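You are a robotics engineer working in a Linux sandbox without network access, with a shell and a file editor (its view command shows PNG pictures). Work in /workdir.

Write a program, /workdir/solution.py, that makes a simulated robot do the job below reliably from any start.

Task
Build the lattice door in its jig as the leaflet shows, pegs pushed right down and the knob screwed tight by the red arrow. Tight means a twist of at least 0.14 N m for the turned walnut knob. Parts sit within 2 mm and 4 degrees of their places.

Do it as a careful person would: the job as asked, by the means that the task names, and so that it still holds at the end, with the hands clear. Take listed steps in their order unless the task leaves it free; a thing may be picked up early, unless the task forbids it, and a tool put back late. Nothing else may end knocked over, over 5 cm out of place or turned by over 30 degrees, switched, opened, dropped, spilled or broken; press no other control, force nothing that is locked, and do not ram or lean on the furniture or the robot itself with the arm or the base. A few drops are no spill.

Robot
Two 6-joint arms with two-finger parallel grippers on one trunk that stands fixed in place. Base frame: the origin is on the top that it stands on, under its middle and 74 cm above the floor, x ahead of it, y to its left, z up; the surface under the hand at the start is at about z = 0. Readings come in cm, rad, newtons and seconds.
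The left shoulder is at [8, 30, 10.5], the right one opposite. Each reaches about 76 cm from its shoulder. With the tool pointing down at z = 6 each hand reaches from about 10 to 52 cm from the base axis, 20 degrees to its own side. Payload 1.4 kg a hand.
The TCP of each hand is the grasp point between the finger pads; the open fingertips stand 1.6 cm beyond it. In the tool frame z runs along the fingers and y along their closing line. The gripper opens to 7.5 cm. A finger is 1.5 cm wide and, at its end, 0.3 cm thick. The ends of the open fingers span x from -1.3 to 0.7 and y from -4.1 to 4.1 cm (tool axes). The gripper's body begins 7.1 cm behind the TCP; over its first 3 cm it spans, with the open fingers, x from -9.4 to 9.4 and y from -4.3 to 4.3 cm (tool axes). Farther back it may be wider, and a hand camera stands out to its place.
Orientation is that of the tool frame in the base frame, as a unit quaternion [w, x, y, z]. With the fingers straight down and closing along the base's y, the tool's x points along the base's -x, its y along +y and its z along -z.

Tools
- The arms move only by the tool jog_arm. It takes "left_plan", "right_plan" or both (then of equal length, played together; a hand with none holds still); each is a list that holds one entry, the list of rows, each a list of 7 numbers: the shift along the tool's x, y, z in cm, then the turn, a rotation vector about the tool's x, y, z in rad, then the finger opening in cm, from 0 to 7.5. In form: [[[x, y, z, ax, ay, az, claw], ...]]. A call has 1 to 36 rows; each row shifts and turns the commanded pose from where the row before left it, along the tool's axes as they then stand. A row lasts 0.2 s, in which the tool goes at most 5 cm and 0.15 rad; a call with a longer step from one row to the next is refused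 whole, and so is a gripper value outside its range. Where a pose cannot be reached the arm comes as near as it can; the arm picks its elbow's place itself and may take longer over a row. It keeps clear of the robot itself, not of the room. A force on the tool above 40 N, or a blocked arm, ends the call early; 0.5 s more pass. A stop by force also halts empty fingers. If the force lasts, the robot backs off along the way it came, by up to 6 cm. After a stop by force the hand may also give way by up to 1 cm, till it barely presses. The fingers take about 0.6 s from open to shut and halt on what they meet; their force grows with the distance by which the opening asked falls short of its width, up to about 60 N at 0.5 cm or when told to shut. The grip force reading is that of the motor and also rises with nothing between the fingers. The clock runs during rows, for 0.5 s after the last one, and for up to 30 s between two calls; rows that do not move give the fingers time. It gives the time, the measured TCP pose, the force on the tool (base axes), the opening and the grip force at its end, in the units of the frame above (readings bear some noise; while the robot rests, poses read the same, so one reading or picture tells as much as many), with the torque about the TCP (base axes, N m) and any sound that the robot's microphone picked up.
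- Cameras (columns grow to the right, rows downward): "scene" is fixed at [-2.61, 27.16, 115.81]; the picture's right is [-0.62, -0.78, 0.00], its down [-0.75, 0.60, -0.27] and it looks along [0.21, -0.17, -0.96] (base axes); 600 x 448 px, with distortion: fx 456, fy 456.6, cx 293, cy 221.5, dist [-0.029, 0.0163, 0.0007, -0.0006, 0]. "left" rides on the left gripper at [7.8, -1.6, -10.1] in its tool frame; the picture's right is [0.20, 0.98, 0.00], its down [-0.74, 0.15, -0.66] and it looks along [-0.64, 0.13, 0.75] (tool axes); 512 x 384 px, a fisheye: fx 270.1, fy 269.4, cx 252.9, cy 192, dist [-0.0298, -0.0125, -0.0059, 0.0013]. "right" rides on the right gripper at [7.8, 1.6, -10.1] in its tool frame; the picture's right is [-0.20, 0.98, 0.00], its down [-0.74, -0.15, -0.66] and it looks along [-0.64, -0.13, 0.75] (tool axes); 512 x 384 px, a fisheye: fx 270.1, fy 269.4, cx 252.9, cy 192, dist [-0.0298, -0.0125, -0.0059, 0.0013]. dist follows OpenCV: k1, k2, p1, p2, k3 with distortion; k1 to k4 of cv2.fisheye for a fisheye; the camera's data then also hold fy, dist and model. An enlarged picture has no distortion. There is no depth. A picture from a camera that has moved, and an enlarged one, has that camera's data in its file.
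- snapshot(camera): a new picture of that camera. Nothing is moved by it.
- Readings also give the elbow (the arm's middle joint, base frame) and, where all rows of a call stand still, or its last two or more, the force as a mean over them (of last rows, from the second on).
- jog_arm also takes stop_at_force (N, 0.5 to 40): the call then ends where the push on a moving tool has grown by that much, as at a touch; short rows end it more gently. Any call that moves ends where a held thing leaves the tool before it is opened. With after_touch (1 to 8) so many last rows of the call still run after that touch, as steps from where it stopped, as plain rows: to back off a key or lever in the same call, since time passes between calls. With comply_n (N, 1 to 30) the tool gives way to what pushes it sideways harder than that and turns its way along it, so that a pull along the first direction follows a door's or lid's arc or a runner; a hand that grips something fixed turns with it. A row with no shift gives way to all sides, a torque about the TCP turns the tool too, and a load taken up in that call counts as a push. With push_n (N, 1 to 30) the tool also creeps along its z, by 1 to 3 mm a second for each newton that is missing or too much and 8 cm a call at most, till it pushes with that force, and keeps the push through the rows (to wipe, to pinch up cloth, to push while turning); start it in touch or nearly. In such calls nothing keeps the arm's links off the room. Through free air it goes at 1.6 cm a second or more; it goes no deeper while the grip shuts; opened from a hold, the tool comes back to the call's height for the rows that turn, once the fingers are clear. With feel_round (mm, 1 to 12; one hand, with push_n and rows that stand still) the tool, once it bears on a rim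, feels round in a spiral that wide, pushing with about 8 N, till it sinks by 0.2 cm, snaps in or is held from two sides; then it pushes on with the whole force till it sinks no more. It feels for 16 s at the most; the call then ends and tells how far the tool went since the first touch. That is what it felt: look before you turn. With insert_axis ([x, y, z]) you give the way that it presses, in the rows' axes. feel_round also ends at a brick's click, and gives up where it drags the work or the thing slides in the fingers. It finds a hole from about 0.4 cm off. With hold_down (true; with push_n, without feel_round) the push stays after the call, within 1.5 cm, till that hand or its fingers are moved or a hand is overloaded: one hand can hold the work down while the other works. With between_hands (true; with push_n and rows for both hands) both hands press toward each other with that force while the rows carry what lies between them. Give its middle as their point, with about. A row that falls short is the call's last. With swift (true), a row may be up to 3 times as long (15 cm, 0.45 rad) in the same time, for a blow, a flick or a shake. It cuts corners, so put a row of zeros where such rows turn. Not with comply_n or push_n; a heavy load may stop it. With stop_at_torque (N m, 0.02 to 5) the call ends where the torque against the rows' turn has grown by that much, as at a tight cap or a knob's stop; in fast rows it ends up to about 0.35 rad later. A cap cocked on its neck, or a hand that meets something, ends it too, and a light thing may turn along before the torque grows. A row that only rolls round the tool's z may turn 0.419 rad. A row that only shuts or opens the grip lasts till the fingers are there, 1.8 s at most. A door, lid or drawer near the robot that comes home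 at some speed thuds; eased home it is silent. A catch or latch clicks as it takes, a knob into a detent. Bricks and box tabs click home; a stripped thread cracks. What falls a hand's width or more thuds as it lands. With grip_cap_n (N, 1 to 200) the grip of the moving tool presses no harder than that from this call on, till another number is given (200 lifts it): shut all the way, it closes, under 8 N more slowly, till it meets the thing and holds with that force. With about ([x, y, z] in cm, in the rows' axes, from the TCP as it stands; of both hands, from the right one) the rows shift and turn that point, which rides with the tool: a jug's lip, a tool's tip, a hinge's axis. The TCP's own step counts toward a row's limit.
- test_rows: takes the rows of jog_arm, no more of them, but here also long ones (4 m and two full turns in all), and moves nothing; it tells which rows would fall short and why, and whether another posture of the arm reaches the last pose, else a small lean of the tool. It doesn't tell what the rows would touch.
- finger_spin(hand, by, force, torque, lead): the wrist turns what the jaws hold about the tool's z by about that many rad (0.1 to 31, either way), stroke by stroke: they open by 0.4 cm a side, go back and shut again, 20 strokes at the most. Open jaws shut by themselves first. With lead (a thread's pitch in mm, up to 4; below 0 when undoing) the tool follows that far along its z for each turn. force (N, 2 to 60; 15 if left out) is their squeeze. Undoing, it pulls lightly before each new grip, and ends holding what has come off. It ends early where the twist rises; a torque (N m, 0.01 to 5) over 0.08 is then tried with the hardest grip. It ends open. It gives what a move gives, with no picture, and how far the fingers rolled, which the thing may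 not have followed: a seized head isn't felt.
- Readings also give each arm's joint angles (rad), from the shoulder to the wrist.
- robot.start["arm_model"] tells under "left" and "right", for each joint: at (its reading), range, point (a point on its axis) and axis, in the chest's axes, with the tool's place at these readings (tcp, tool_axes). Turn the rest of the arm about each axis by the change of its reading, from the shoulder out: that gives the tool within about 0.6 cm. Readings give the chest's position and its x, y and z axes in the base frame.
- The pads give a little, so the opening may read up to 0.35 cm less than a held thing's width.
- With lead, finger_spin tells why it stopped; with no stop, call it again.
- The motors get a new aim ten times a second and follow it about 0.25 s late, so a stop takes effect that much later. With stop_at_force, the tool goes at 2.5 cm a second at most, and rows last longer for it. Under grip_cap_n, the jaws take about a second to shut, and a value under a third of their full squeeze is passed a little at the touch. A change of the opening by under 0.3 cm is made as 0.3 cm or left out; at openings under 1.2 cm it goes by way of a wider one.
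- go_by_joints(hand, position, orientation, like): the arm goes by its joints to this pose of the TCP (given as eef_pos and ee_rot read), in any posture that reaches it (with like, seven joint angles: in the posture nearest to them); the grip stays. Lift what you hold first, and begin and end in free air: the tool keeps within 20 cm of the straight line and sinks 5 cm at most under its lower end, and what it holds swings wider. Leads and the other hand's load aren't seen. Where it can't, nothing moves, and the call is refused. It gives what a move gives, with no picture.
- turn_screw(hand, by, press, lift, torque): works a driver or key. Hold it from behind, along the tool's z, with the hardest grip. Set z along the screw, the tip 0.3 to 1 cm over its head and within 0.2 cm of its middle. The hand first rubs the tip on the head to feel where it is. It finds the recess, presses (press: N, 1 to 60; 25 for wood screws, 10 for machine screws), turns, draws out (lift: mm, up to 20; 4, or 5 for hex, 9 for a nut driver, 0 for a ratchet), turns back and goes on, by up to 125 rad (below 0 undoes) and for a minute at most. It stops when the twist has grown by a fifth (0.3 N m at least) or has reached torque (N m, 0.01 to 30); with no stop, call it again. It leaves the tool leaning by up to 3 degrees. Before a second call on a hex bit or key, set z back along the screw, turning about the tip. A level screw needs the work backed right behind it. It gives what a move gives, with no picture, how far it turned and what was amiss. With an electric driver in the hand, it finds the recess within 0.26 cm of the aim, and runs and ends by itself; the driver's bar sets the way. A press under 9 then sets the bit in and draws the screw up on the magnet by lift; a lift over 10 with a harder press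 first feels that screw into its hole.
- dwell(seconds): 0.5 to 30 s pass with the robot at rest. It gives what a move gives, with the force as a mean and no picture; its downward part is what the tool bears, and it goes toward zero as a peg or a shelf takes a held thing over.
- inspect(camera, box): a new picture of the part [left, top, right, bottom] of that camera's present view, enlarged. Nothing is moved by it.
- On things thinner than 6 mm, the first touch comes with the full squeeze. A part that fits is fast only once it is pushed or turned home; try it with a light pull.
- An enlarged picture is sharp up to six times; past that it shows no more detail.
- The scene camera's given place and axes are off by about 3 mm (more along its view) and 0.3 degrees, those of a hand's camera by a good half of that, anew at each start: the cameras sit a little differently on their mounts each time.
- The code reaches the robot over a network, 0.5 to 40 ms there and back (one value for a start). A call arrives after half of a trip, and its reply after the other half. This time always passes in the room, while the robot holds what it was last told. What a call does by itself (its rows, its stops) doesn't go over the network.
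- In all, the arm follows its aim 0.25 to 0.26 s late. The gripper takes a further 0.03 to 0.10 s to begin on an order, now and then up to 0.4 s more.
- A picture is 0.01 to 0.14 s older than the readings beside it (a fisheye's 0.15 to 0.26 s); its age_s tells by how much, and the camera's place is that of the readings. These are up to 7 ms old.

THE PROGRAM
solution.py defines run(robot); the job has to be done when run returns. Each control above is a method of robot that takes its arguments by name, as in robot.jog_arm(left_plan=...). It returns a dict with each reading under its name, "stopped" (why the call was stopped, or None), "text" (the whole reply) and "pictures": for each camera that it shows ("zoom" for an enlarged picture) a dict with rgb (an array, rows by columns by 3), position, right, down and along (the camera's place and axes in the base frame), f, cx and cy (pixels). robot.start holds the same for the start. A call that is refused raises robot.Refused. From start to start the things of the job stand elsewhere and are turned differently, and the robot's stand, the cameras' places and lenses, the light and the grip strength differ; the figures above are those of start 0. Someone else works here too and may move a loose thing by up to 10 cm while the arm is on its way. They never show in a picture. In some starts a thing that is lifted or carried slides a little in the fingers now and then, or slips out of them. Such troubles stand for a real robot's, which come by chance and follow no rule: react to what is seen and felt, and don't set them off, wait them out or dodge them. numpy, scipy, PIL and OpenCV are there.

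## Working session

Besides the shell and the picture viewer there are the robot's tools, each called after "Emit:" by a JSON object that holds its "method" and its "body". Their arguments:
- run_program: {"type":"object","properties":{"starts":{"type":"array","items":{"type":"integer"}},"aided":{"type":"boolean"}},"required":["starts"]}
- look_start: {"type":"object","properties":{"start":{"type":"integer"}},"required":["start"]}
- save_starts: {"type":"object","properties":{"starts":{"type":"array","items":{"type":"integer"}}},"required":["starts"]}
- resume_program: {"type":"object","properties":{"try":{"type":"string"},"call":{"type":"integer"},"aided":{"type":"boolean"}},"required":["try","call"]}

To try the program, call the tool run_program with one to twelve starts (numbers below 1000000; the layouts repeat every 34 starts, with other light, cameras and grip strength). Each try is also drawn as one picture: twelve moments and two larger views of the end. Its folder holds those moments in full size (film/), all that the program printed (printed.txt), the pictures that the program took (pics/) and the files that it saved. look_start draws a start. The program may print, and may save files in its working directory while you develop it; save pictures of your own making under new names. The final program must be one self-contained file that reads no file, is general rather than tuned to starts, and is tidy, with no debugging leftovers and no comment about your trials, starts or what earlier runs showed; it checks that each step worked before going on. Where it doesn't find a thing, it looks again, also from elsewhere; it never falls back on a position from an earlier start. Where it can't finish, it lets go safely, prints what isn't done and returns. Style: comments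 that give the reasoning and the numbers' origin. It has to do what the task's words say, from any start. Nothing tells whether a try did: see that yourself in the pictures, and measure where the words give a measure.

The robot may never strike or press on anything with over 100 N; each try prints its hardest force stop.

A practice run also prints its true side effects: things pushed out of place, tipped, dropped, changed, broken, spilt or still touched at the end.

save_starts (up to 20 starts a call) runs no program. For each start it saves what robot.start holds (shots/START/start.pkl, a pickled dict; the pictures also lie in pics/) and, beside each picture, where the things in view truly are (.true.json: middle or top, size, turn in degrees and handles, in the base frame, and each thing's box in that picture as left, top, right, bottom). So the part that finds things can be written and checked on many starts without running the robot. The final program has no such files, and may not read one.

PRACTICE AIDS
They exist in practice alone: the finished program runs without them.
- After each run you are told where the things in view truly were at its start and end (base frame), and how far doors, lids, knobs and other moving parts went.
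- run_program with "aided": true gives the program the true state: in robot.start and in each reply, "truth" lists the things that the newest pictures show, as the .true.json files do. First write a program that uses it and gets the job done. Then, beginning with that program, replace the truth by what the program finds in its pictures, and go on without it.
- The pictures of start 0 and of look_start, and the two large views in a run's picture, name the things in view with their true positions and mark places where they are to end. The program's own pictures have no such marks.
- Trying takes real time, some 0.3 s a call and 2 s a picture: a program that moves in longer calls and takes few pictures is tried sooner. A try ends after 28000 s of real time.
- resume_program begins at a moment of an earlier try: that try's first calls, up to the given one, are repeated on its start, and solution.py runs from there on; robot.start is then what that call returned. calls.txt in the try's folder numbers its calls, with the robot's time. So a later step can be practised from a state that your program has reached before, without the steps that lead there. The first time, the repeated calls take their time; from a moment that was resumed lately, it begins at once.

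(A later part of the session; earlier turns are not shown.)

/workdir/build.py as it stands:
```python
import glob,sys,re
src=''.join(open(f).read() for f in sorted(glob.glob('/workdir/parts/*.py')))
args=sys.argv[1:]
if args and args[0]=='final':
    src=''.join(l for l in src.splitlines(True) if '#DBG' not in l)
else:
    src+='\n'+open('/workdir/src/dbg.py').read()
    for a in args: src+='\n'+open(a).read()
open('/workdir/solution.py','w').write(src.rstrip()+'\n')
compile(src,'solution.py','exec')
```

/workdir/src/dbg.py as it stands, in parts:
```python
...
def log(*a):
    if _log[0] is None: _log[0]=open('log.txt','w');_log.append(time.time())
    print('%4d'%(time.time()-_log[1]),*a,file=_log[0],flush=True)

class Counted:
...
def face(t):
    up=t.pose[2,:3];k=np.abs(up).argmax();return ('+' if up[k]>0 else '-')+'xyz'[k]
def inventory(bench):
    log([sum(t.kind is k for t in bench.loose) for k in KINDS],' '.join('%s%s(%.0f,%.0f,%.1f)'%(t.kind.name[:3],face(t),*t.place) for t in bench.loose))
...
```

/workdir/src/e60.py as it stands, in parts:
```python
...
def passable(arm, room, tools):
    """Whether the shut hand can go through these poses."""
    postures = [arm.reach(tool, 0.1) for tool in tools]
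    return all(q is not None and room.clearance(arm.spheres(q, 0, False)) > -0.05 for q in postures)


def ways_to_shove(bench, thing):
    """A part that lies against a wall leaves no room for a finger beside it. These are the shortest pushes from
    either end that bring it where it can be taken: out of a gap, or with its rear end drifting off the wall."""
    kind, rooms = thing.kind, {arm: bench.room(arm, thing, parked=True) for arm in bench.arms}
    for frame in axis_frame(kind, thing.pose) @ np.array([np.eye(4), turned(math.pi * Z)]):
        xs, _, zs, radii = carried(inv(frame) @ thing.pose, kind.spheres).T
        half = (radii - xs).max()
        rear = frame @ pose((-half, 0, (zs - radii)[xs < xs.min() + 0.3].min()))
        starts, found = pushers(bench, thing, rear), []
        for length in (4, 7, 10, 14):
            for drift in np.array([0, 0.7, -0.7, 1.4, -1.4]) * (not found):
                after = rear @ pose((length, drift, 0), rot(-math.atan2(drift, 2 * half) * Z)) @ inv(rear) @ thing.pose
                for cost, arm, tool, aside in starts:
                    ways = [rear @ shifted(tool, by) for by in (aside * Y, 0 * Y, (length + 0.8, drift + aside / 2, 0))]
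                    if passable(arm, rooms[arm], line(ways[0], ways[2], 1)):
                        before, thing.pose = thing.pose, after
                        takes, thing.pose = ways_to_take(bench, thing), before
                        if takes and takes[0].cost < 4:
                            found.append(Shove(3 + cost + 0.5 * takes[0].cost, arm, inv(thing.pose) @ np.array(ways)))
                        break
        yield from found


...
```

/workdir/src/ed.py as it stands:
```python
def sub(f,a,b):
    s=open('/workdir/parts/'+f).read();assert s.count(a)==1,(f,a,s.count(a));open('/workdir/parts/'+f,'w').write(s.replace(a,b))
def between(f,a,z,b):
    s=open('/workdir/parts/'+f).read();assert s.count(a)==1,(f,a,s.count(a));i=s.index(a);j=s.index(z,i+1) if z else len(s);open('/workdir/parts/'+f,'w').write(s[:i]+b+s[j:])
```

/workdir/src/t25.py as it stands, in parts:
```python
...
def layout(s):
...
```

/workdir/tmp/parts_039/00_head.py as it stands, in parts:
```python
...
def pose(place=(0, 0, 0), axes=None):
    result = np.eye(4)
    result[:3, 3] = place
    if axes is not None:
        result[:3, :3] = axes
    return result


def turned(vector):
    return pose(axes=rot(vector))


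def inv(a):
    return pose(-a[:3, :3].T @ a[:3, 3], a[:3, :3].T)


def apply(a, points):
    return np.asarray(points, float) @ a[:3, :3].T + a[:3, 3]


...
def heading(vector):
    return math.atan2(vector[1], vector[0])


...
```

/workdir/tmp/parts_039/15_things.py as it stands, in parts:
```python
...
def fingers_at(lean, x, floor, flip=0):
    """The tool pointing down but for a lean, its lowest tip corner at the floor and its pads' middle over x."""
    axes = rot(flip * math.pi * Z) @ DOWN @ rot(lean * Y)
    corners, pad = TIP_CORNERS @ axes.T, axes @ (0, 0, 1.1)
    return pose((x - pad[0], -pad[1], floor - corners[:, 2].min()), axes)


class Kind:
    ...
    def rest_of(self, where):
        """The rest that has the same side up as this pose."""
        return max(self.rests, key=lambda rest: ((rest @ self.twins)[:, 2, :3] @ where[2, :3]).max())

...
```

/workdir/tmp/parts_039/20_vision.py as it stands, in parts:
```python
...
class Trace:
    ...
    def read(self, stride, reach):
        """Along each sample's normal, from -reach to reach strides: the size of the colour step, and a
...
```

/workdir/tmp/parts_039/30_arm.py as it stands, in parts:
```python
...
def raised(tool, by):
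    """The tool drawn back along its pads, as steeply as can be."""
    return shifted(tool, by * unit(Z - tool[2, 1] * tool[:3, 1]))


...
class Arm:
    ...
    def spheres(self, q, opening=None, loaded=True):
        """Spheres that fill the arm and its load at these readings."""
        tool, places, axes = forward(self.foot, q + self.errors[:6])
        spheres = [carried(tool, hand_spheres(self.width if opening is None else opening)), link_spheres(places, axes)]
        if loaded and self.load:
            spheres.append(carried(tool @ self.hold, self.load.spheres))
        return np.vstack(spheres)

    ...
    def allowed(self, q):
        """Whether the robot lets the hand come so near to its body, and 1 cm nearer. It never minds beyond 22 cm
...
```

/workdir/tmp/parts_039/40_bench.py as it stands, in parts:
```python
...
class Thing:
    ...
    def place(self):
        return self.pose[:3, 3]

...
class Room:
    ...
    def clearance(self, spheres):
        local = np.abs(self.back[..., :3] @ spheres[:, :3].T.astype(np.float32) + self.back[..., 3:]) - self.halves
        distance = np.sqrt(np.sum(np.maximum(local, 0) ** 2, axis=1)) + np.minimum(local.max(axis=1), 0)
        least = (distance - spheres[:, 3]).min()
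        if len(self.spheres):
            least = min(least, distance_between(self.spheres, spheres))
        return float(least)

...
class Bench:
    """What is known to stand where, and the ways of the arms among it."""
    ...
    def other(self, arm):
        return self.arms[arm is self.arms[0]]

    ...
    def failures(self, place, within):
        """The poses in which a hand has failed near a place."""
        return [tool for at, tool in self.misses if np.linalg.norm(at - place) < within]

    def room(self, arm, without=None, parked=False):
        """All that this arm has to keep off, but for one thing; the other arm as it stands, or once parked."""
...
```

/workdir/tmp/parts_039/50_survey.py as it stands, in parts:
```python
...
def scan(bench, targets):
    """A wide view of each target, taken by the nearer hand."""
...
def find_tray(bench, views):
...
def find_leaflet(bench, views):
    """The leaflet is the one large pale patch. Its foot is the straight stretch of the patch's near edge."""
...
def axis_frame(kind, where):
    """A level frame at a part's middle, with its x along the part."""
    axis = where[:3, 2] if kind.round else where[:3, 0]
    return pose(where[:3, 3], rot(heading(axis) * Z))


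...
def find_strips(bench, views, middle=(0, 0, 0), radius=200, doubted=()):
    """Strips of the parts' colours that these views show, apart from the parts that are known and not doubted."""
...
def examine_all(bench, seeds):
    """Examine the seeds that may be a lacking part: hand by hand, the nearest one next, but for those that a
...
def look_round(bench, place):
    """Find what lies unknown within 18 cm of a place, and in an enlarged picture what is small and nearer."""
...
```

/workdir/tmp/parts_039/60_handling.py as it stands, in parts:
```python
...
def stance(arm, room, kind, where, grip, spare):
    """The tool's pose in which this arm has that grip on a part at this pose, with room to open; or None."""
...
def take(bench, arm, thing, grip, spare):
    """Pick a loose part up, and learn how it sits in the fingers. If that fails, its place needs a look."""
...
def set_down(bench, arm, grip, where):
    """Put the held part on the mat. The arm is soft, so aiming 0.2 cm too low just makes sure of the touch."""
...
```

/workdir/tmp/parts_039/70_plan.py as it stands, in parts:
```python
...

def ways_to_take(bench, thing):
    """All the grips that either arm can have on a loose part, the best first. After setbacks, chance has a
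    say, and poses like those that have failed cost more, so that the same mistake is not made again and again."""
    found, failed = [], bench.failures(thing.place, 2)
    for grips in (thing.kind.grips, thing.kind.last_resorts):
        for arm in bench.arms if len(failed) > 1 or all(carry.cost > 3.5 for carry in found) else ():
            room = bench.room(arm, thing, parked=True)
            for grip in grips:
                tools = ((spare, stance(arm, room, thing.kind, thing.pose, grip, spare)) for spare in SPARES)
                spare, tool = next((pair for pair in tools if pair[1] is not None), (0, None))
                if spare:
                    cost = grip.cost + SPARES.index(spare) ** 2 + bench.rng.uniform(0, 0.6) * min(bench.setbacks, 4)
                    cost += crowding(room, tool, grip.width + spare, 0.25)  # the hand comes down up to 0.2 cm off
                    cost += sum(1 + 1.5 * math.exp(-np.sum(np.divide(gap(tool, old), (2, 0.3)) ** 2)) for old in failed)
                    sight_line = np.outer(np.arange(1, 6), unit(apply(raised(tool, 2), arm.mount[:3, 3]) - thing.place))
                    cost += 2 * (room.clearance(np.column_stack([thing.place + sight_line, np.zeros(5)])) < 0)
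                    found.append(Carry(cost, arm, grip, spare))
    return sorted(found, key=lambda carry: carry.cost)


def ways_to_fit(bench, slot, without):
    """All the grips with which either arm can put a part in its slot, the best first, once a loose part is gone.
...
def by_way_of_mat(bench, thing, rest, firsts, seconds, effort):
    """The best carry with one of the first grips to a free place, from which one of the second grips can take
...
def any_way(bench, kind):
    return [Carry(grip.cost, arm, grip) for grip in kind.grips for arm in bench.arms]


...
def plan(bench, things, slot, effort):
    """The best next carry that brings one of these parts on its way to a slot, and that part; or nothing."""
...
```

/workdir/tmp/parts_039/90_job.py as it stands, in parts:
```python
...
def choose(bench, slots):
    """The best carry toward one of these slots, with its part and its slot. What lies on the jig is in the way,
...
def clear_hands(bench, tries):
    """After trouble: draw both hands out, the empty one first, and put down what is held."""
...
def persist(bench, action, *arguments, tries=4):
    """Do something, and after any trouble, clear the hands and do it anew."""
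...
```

```bash
cd /workdir; python3 - <<'E'
s=open('src/e60.py').read()
s=s.replace('''                        before, thing.pose = thing.pose, after
                        takes, thing.pose = ways_to_take(bench, thing), before
''','''                        takes = ways_to_take(bench, thing, after)
''')
s=s.replace('''def ways_to_take(bench, thing):
    """All the grips that either arm can have on a loose part, the best first."""
''','''def ways_to_take(bench, thing, where):
    """All the grips that either arm can have on a loose part at this pose, the best first."""
''')
s=s.replace('''    return all(q is not None and room.clearance(arm.spheres(q, 0, False)) > -0.05 for q in postures)''','''    return all(q is not None and room.clearance(arm.spheres(q, 0, False)) > -0.05 and arm.allowed(q) for q in postures)''')
s+='''
sub('70_plan.py','    found, failed = [], bench.failures(thing.place, 2)\\n    for grips in','    found, failed, place = [], bench.failures(where[:3, 3], 2), where[:3, 3]\\n    for grips in')
sub('70_plan.py','stance(arm, room, thing.kind, thing.pose, grip, spare)) for spare','stance(arm, room, thing.kind, where, grip, spare)) for spare')
sub('70_plan.py','arm.mount[:3, 3]) - thing.place))','arm.mount[:3, 3]) - place))')
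sub('70_plan.py','np.column_stack([thing.place + sight_line','np.column_stack([place + sight_line')
sub('70_plan.py',"""defaults=(None, None, None))
""","""defaults=(None, None, None))
Shove = collections.namedtuple("Shove", "cost arm tools")
""")
between('70_plan.py','def plan(bench, things, slot, effort):','    extra = {','''+"'''"+'''def plan(bench, takes, slot, effort):
    """The best next carry that brings a part on its way to a slot, and that part; or nothing. takes has the ways
    to take each of the parts that will do."""
    things = list(takes)
    fits = ways_to_fit(bench, slot, things[0] if len(things) == 1 else None)
'''+"'''"+''')
sub('90_job.py',"""    \\"\\"\\"The best carry toward one of these slots,""","""    \\"\\"\\"The best carry or shove toward one of these slots,""")
sub('90_job.py','ways_to_take(bench, thing), any_way','ways_to_take(bench, thing, thing.pose), any_way')
sub('90_job.py',"""        for effort, slot in itertools.product((1, 4), slots[first:] + slots[:first]):
            best = plan(bench, some, slot, effort)
""","""        takes = {thing: ways_to_take(bench, thing, thing.pose) for thing in some}
        least = min((carry.cost for carries in takes.values() for carry in carries), default=math.inf)
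        shoves = [(way, thing) for thing in some * (least > 5.5) for way in ways_to_shove(bench, thing) if way.cost < least]
        if shoves:
            return *min(shoves, key=lambda pair: pair[0].cost), None
        for effort, slot in itertools.product((1, 4), slots[first:] + slots[:first]):
            best = plan(bench, takes, slot, effort)
""")
sub('90_job.py',"""    (_, arm, grip, spare, target, relay), thing, slot = choose(bench, slots)
""","""    way, thing, slot = choose(bench, slots)
    if isinstance(way, Shove):
        log("SHOVE", thing.kind.name, way.arm.name, "cost %.1f" % way.cost, face(thing), thing.place, (thing.pose @ way.tools)[:, :3, 3].round(1).tolist())  #DBG
        return shove(bench, way.arm, thing, *way.tools)
    _, arm, grip, spare, target, relay = way
""")
'''
open('src/e60.py','w').write(s)
E
python3 src/e60.py && python3 build.py && cat > src/t28.py <<'E'
exec(open('/workdir/src/t25.py').read().split("def simulate")[0])
def show(b,t,tag):
    t0=time.time();takes=ways_to_take(b,t,t.pose);t1=time.time()
    sh=sorted(ways_to_shove(b,t),key=lambda s:s.cost)
    print(tag,t.kind.name,np.round(t.place,1),face(t),'take',takes and '%.1f'%takes[0].cost,'%.1fs %.1fs'%(t1-t0,time.time()-t1),len(sh))
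    for s in sh[:2]:
        w=t.pose@s.tools
        print('     %.1f'%s.cost,s.arm.name,np.round(w[:,:3,3],1).tolist(),'x',np.round(w[0,:3,0],1),'z',np.round(w[0,:3,2],1))
for s in map(int,sys.argv[1:]):
    b=layout(s)
    for t in list(b.loose):
        if -19.5<t.place[1]-b.jig[1,3]<-14 and t.place[2]<1.5: show(b,t,s)
E
timeout 550 python3 src/t28.py 5 9 15 22 29 32
```

```text
5 short bar [48.7  5.2  0.6] +z take 0.1 0.2s 6.9s 40
     3.6 right [[47.3, -4.0, 1.8], [47.3, -4.0, 1.8], [47.9, 0.7, 1.8]] x [-1.   0.2 -0.2] z [ 0.2  0.2 -1. ]
     3.6 right [[47.3, -4.0, 1.8], [47.3, -4.0, 1.8], [47.2, 0.8, 1.8]] x [-1.   0.2 -0.2] z [ 0.2  0.2 -1. ]
5 brace [32.7  6.2  0.6] +z take 3.2 0.5s 11.1s 30
     3.7 left [[28.3, 5.7, 1.7], [28.4, 6.4, 1.7], [33.1, 5.1, 1.7]] x [ 0.  1. -0.] z [-0. -0. -1.]
     3.9 left [[37.0, 6.0, 1.7], [37.0, 6.0, 1.7], [26.3, 6.4, 1.7]] x [ 0.  1. -0.] z [-0. -0. -1.]
9 long bar [ 22.9 -33.9   0.6] +z take 1.9 0.2s 11.8s 17
     3.5 right [[34.4, -34.4, 1.7], [34.4, -33.7, 1.7], [29.6, -34.1, 1.7]] x [-0.  1. -0.] z [ 0. -0. -1.]
     3.5 right [[34.4, -34.4, 1.7], [34.4, -33.7, 1.7], [29.6, -34.8, 1.7]] x [-0.  1. -0.] z [ 0. -0. -1.]
15 short bar [37.7  5.   1.2] +z take 1.0 0.2s 5.2s 28
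     3.5 right [[28.9, 3.3, 2.8], [28.9, 3.3, 2.8], [33.8, 2.8, 2.8]] x [ 0.2 -1.  -0. ] z [-0.  0. -1.]
     3.6 left [[28.9, 3.3, 2.8], [28.9, 3.3, 2.8], [39.5, 5.3, 2.8]] x [-0.2  1.  -0. ] z [ 0. -0. -1.]
22 long bar [41.9  5.3  0.3] +y take 2.1 0.1s 6.9s 24
     3.5 right [[30.4, 4.9, 1.8], [30.4, 4.9, 1.8], [35.2, 5.1, 1.8]] x [ 0. -1. -0.] z [-0.  0. -1.]
     3.5 left [[30.4, 5.6, 1.8], [30.4, 4.9, 1.8], [35.2, 6.1, 1.8]] x [-0.  1. -0.] z [ 0. -0. -1.]
29 brace [ 41.2 -14.7   0.7] +y take 3.3 0.1s 0.5s 0
32 brace [51.6  1.   0.6] +z take 2.1 0.0s 4.1s 30
     4.2 right [[52.0, -3.4, 1.9], [52.0, -3.4, 1.9], [49.7, 1.1, 1.9]] x [-0.9 -0.2 -0.4] z [ 0.4  0.1 -0.9]
     4.3 left [[51.9, -3.0, 1.8], [51.9, -3.0, 1.8], [49.9, 7.6, 1.8]] x [-0.9 -0.3 -0.4] z [ 0.4 -0.1 -0.9]
32 brace [38.2  1.5  0.6] +z take 5.5 0.4s 4.7s 18
     4.2 left [[33.5, 1.1, 1.7], [33.5, 1.8, 1.7], [44.3, 0.7, 1.7]] x [ 0.1  1.  -0. ] z [ 0.2 -0.  -1. ]
     4.2 left [[33.5, 1.1, 1.7], [33.5, 1.8, 1.7], [44.3, 0.7, 1.7]] x [ 0.1  1.  -0. ] z [ 0.2 -0.  -1. ]
```

```bash
cd /workdir; cat > src/c13.py <<'E'
def in_gap(bench):
    return [t for t in bench.loose if -18.3<apply(inv(bench.jig),t.place)[1]<-14.8 and t.place[2]<1.0 and not t.kind.round and abs(apply(inv(bench.jig),t.place)[0])<12.5 and abs(t.pose[0,0])>0.8]
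def wedge(bench,t):
    f=axis_frame(t.kind,t.pose)
    if f[1,1]<0: f=f@turned(math.pi*Z)
    x=np.clip((bench.jig[0,3]-t.place[0])*f[0,0],-0.5*t.kind.half[0],0.5*t.kind.half[0])*(t.kind.half[0]>5)
    for arm in bench.arms:
        for flip in (0,1):
            tools=[f@pose((x,y,0.12-t.place[2]))@fingers_at(0,0,0,flip) for y in (-1.1,-1.0,0.7)]
            if passable(arm,bench.room(arm,parked=True),[raised(tools[0],4),tools[0]]):
                log('WEDGE',arm.name)
                shove(bench,arm,t,*(inv(t.pose)@np.array(tools)));bench.misses.clear()
                return
def drill(bench):
    for k in range(4):
        while bench.hints: look_round(bench,bench.hints.pop())
        T=[t for t in bench.loose if t.kind is bench.kind and np.linalg.norm(t.place-bench.at)<16]
        if not T: log('lost');return
        t=min(T,key=lambda t:np.linalg.norm(t.place-bench.at));bench.at=t.place
        takes=ways_to_take(bench,t,t.pose);least=takes[0].cost if takes else 99
        log('NOW',t.kind.name,face(t),apply(inv(bench.jig),t.place),round(math.degrees(heading(t.pose[:3,0]))),'take %.1f'%least)
        if least>5.5 or bench.force:
            bench.force=False
            sh=sorted(ways_to_shove(bench,t),key=lambda s:s.cost)
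            if sh:
                way=sh[0]
                log("SHOVE", t.kind.name, way.arm.name, "cost %.1f" % way.cost, (t.pose @ way.tools)[:, :3, 3].round(1).tolist(),(t.pose@way.tools)[0,:3,0])
                shove(bench,way.arm,t,*way.tools);continue
        c=by_way_of_mat(bench,t,t.kind.rest_of(t.pose),takes,any_way(bench,t.kind),4)
        log('CARRY',c and (c.cost,c.arm.name,c.spare))
        if c:
            take(bench,c.arm,t,c.grip,c.spare);set_down(bench,c.arm,c.grip.after or c.grip,c.target);log('GOT IT')
        return
def run(robot):
    robot=Counted(robot,limit=1300);bench=Bench(robot)
    first = persist(bench, find_jig, tries=2)
    for arm in (first, bench.other(first)): persist(bench, set_up, arm)
    views=scan(bench,[apply(bench.jig,(x,y,0)) for x,y in ((-15,-30),(0,-30),(15,-30),(0,-15),(-18,-12),(18,-12),(15,10),(15,-8))])
    find_tray(bench,views);find_leaflet(bench,views)
    examine_all(bench,[s for s in find_strips(bench,views) if -24<apply(inv(bench.jig),s.middle)[1]<-8]);inventory(bench)
    for t in in_gap(bench)[:1]:
        bench.kind,bench.at,bench.force=t.kind,t.place,True
        try: wedge(bench,t)
        except Trouble as e: log('TROUBLE',e);clear_hands(bench,0)
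        try: persist(bench,drill,tries=4)
        except Trouble: pass
    persist(bench,withdraw)
E
python3 build.py src/c13.py
```

```text
(no output)
```

Emit:
{"method": "run_program", "body": {"starts": [32,22,5,9], "aided": true}}

```text
start 32: the program ran to its end; ended at 300 s after 250 calls; force stops 0; side effects: none; picture: runs/040_start32/film.png
truly, at the start (base frame, cm): studded cherry stile middle [32.8, 37.0, 1.2], turned 2.0 degrees; cherry door rail middle [34.8, 49.6, 0.8], turned -170.0 degrees; plain cherry stile middle [25.8, 42.6, 0.8], turned -2.0 degrees; cherry door rail middle [10.8, 52.1, 0.8], turned -159.0 degrees; long lattice bar middle [11.0, 5.2, 0.6], turned -93.0 degrees; long lattice bar middle [33.5, -5.5, 1.5], turned 0.0 degrees; short lattice bar middle [33.5, -8.5, 1.5], turned 0.0 degrees; short lattice bar middle [57.0, -13.0, 0.6], turned 130.0 degrees; short lattice bar middle [24.4, -16.2, 1.5], turned -178.0 degrees; pointed walnut brace middle [51.6, 1.0, 0.6], turned -79.0 degrees; walnut peg middle [34.8, -36.7, 1.4], turned 121.0 degrees; pointed walnut brace middle [38.2, 1.5, 0.6], turned 176.0 degrees; walnut peg middle [33.6, -22.4, 2.3], turned -173.0 degrees; pointed walnut brace middle [51.3, -35.8, 0.6], turned -131.0 degrees; walnut peg middle [47.5, -20.9, 1.4], turned 145.0 degrees; pointed walnut brace middle [24.7, -24.5, 1.5], turned -94.0 degrees
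truly, at the end (base frame, cm): studded cherry stile middle [32.8, 37.0, 1.2], turned 2.0 degrees; cherry door rail middle [34.8, 49.6, 0.8], turned -170.0 degrees; plain cherry stile middle [25.8, 42.6, 0.8], turned -2.0 degrees; cherry door rail middle [10.8, 52.1, 0.8], turned -159.0 degrees; long lattice bar middle [11.0, 5.2, 0.6], turned -93.0 degrees; long lattice bar middle [33.5, -5.5, 1.5], turned 0.0 degrees; short lattice bar middle [33.5, -8.5, 1.5], turned 0.0 degrees; short lattice bar middle [57.0, -13.0, 0.6], turned 130.0 degrees; short lattice bar middle [24.4, -16.2, 1.5], turned -178.0 degrees; pointed walnut brace middle [18.8, -0.5, 0.6], turned -159.0 degrees; walnut peg middle [34.8, -36.7, 1.4], turned 121.0 degrees; pointed walnut brace middle [41.8, 1.8, 0.6], turned 180.0 degrees; walnut peg middle [33.6, -22.4, 2.3], turned -173.0 degrees; pointed walnut brace middle [51.3, -35.8, 0.6], turned -131.0 degrees; walnut peg middle [47.5, -20.9, 1.4], turned 145.0 degrees; pointed walnut brace middle [24.7, -24.5, 1.5], turned -94.0 degrees

start 22: the program ran to its end; ended at 253 s after 386 calls; force stops 0; side effects: none; picture: runs/040_start22/film.png
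truly, at the start (base frame, cm): studded cherry stile middle [30.6, 42.6, 1.2], turned 3.0 degrees; cherry door rail middle [17.9, 67.7, 0.8], turned -20.0 degrees; plain cherry stile middle [22.8, 49.2, 0.8], turned -2.0 degrees; cherry door rail middle [44.6, 60.0, 0.8], turned -14.0 degrees; long lattice bar middle [41.9, 5.3, 0.3], turned 2.0 degrees; long lattice bar middle [33.5, -0.5, 1.5], turned 0.0 degrees; short lattice bar middle [33.5, -3.5, 1.5], turned 0.0 degrees; short lattice bar middle [62.7, -19.1, 0.6], turned -59.0 degrees; short lattice bar middle [52.1, -18.1, 0.6], turned 93.0 degrees; pointed walnut brace middle [29.3, -29.1, 0.6], turned -32.0 degrees; walnut peg middle [20.4, -19.4, 0.4], turned 90.0 degrees; pointed walnut brace middle [40.2, -30.5, 0.6], turned -160.0 degrees; walnut peg middle [44.0, -25.2, 1.4], turned -114.0 degrees; pointed walnut brace middle [57.5, -4.4, 0.6], turned -156.0 degrees; walnut peg middle [38.1, -13.9, 2.3], turned -160.0 degrees; walnut peg middle [41.9, -18.7, 1.3], turned -167.0 degrees
truly, at the end (base frame, cm): studded cherry stile middle [30.6, 42.6, 1.2], turned 3.0 degrees; cherry door rail middle [17.9, 67.7, 0.8], turned -20.0 degrees; plain cherry stile middle [22.8, 49.2, 0.8], turned -2.0 degrees; cherry door rail middle [44.6, 60.0, 0.8], turned -14.0 degrees; long lattice bar middle [7.9, -2.8, 0.3], turned -89.0 degrees; long lattice bar middle [33.6, -0.5, 1.5], turned 0.0 degrees; short lattice bar middle [33.6, -3.5, 1.5], turned 0.0 degrees; short lattice bar middle [62.7, -19.1, 0.6], turned -59.0 degrees; short lattice bar middle [52.1, -18.1, 0.6], turned 93.0 degrees; pointed walnut brace middle [29.3, -29.1, 0.6], turned -32.0 degrees; walnut peg middle [20.4, -19.4, 0.4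], turned 90.0 degrees; pointed walnut brace middle [40.2, -30.5, 0.6], turned -160.0 degrees; walnut peg middle [44.0, -25.2, 1.4], turned -114.0 degrees; pointed walnut brace middle [57.5, -4.4, 0.6], turned -156.0 degrees; walnut peg middle [38.1, -13.9, 2.3], turned -160.0 degrees; pointed walnut brace middle [14.3, -1.1, 0.6], turned -4.0 degrees

start 5: the program ran to its end; ended at 387 s after 1390 calls; force stops 0; side effects: none; picture: runs/040_start5/film.png
truly, at the start (base frame, cm): studded cherry stile middle [35.3, 43.3, 1.2], turned 0.0 degrees; cherry door rail middle [35.9, 53.4, 0.8], turned 2.0 degrees; plain cherry stile middle [34.5, 47.5, 0.8], turned 0.0 degrees; cherry door rail middle [19.0, 62.4, 0.8], turned -6.0 degrees; long lattice bar middle [16.8, 26.3, 0.6], turned 88.0 degrees; long lattice bar middle [33.5, -0.5, 1.5], turned 0.0 degrees; short lattice bar middle [47.6, -26.0, 0.6], turned 4.0 degrees; short lattice bar middle [33.5, -6.5, 1.5], turned 0.0 degrees; short lattice bar middle [48.7, 5.2, 0.6], turned -97.0 degrees; pointed walnut brace middle [32.7, 6.2, 0.6], turned 178.0 degrees; walnut peg middle [32.5, -21.5, 2.3], turned -90.0 degrees; pointed walnut brace middle [47.2, -20.3, 0.2], turned -125.0 degrees; walnut peg middle [35.0, -16.1, 2.3], turned 127.0 degrees; pointed walnut brace middle [13.8, -13.0, 0.6], turned 131.0 degrees; walnut peg middle [34.0, -29.7, 1.4], turned -47.0 degrees; pointed walnut brace middle [24.4, -31.6, 0.6], turned 13.0 degrees
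truly, at the end (base frame, cm): studded cherry stile middle [35.3, 43.3, 1.2], turned 0.0 degrees; cherry door rail middle [35.9, 53.4, 0.8], turned 2.0 degrees; plain cherry stile middle [34.5, 47.5, 0.8], turned 0.0 degrees; cherry door rail middle [19.0, 62.4, 0.8], turned -6.0 degrees; long lattice bar middle [16.8, 26.3, 0.6], turned 88.0 degrees; long lattice bar middle [33.5, -0.5, 1.5], turned 0.0 degrees; short lattice bar middle [47.6, -26.0, 0.6], turned 4.0 degrees; short lattice bar middle [33.5, -6.5, 1.5], turned 0.0 degrees; short lattice bar middle [48.7, 5.2, 0.6], turned -97.0 degrees; pointed walnut brace middle [28.4, 6.6, 0.6], turned -177.0 degrees; walnut peg middle [32.5, -21.5, 2.3], turned -90.0 degrees; pointed walnut brace middle [47.2, -20.3, 0.2], turned -125.0 degrees; walnut peg middle [35.0, -16.1, 2.3], turned 127.0 degrees; pointed walnut brace middle [13.8, -13.0, 0.6], turned 131.0 degrees; walnut peg middle [34.0, -29.7, 1.4], turned -47.0 degrees; pointed walnut brace middle [24.4, -31.6, 0.6], turned 13.0 degrees

start 9: the program ran to its end; ended at 403 s after 757 calls; force stops 0; side effects: none; picture: runs/040_start9/film.png
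truly, at the start (base frame, cm): studded cherry stile middle [20.5, -0.5, 1.2], turned -3.0 degrees; cherry door rail middle [33.5, 9.1, 0.8], turned 150.0 degrees; plain cherry stile middle [35.1, 30.9, 0.8], turned 180.0 degrees; cherry door rail middle [37.3, 21.9, 0.8], turned -7.0 degrees; long lattice bar middle [22.9, -33.9, 0.6], turned -179.0 degrees; long lattice bar middle [33.5, -40.5, 1.5], turned 0.0 degrees; short lattice bar middle [57.3, -45.3, 0.6], turned -129.0 degrees; short lattice bar middle [33.5, -46.5, 1.5], turned 0.0 degrees; short lattice bar middle [33.5, -49.5, 1.5], turned 0.0 degrees; pointed walnut brace middle [57.5, -65.0, 0.6], turned 30.0 degrees; walnut peg middle [36.0, -71.6, 1.4], turned 146.0 degrees; pointed walnut brace middle [25.8, -67.3, 0.6], turned -174.0 degrees; walnut peg middle [34.7, -64.4, 0.4], turned 180.0 degrees; pointed walnut brace middle [14.4, -40.9, 0.6], turned -18.0 degrees; walnut peg middle [38.4, -59.7, 2.3], turned 49.0 degrees; pointed walnut brace middle [17.1, -47.1, 0.6], turned -121.0 degrees
truly, at the end (base frame, cm): studded cherry stile middle [20.5, -0.5, 1.2], turned -3.0 degrees; cherry door rail middle [24.6, 8.7, 0.8], turned 149.0 degrees; plain cherry stile middle [35.1, 30.9, 0.8], turned 180.0 degrees; cherry door rail middle [37.3, 21.9, 0.8], turned -7.0 degrees; long lattice bar middle [19.7, 5.4, 0.6], turned -22.0 degrees; long lattice bar middle [20.3, -59.0, 0.6], turned -89.0 degrees; short lattice bar middle [57.3, -45.3, 0.6], turned -129.0 degrees; short lattice bar middle [33.5, -46.5, 1.5], turned 0.0 degrees; short lattice bar middle [33.5, -49.5, 1.5], turned 0.0 degrees; pointed walnut brace middle [57.5, -65.0, 0.6], turned 30.0 degrees; walnut peg middle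 [36.0, -71.6, 1.4], turned 146.0 degrees; pointed walnut brace middle [25.8, -67.3, 0.6], turned -174.0 degrees; walnut peg middle [34.7, -64.4, 0.4], turned 180.0 degrees; pointed walnut brace middle [14.4, -40.9, 0.6], turned -18.0 degrees; walnut peg middle [38.4, -59.7, 2.3], turned 48.0 degrees; pointed walnut brace middle [17.1, -47.1, 0.6], turned -121.0 degrees
```

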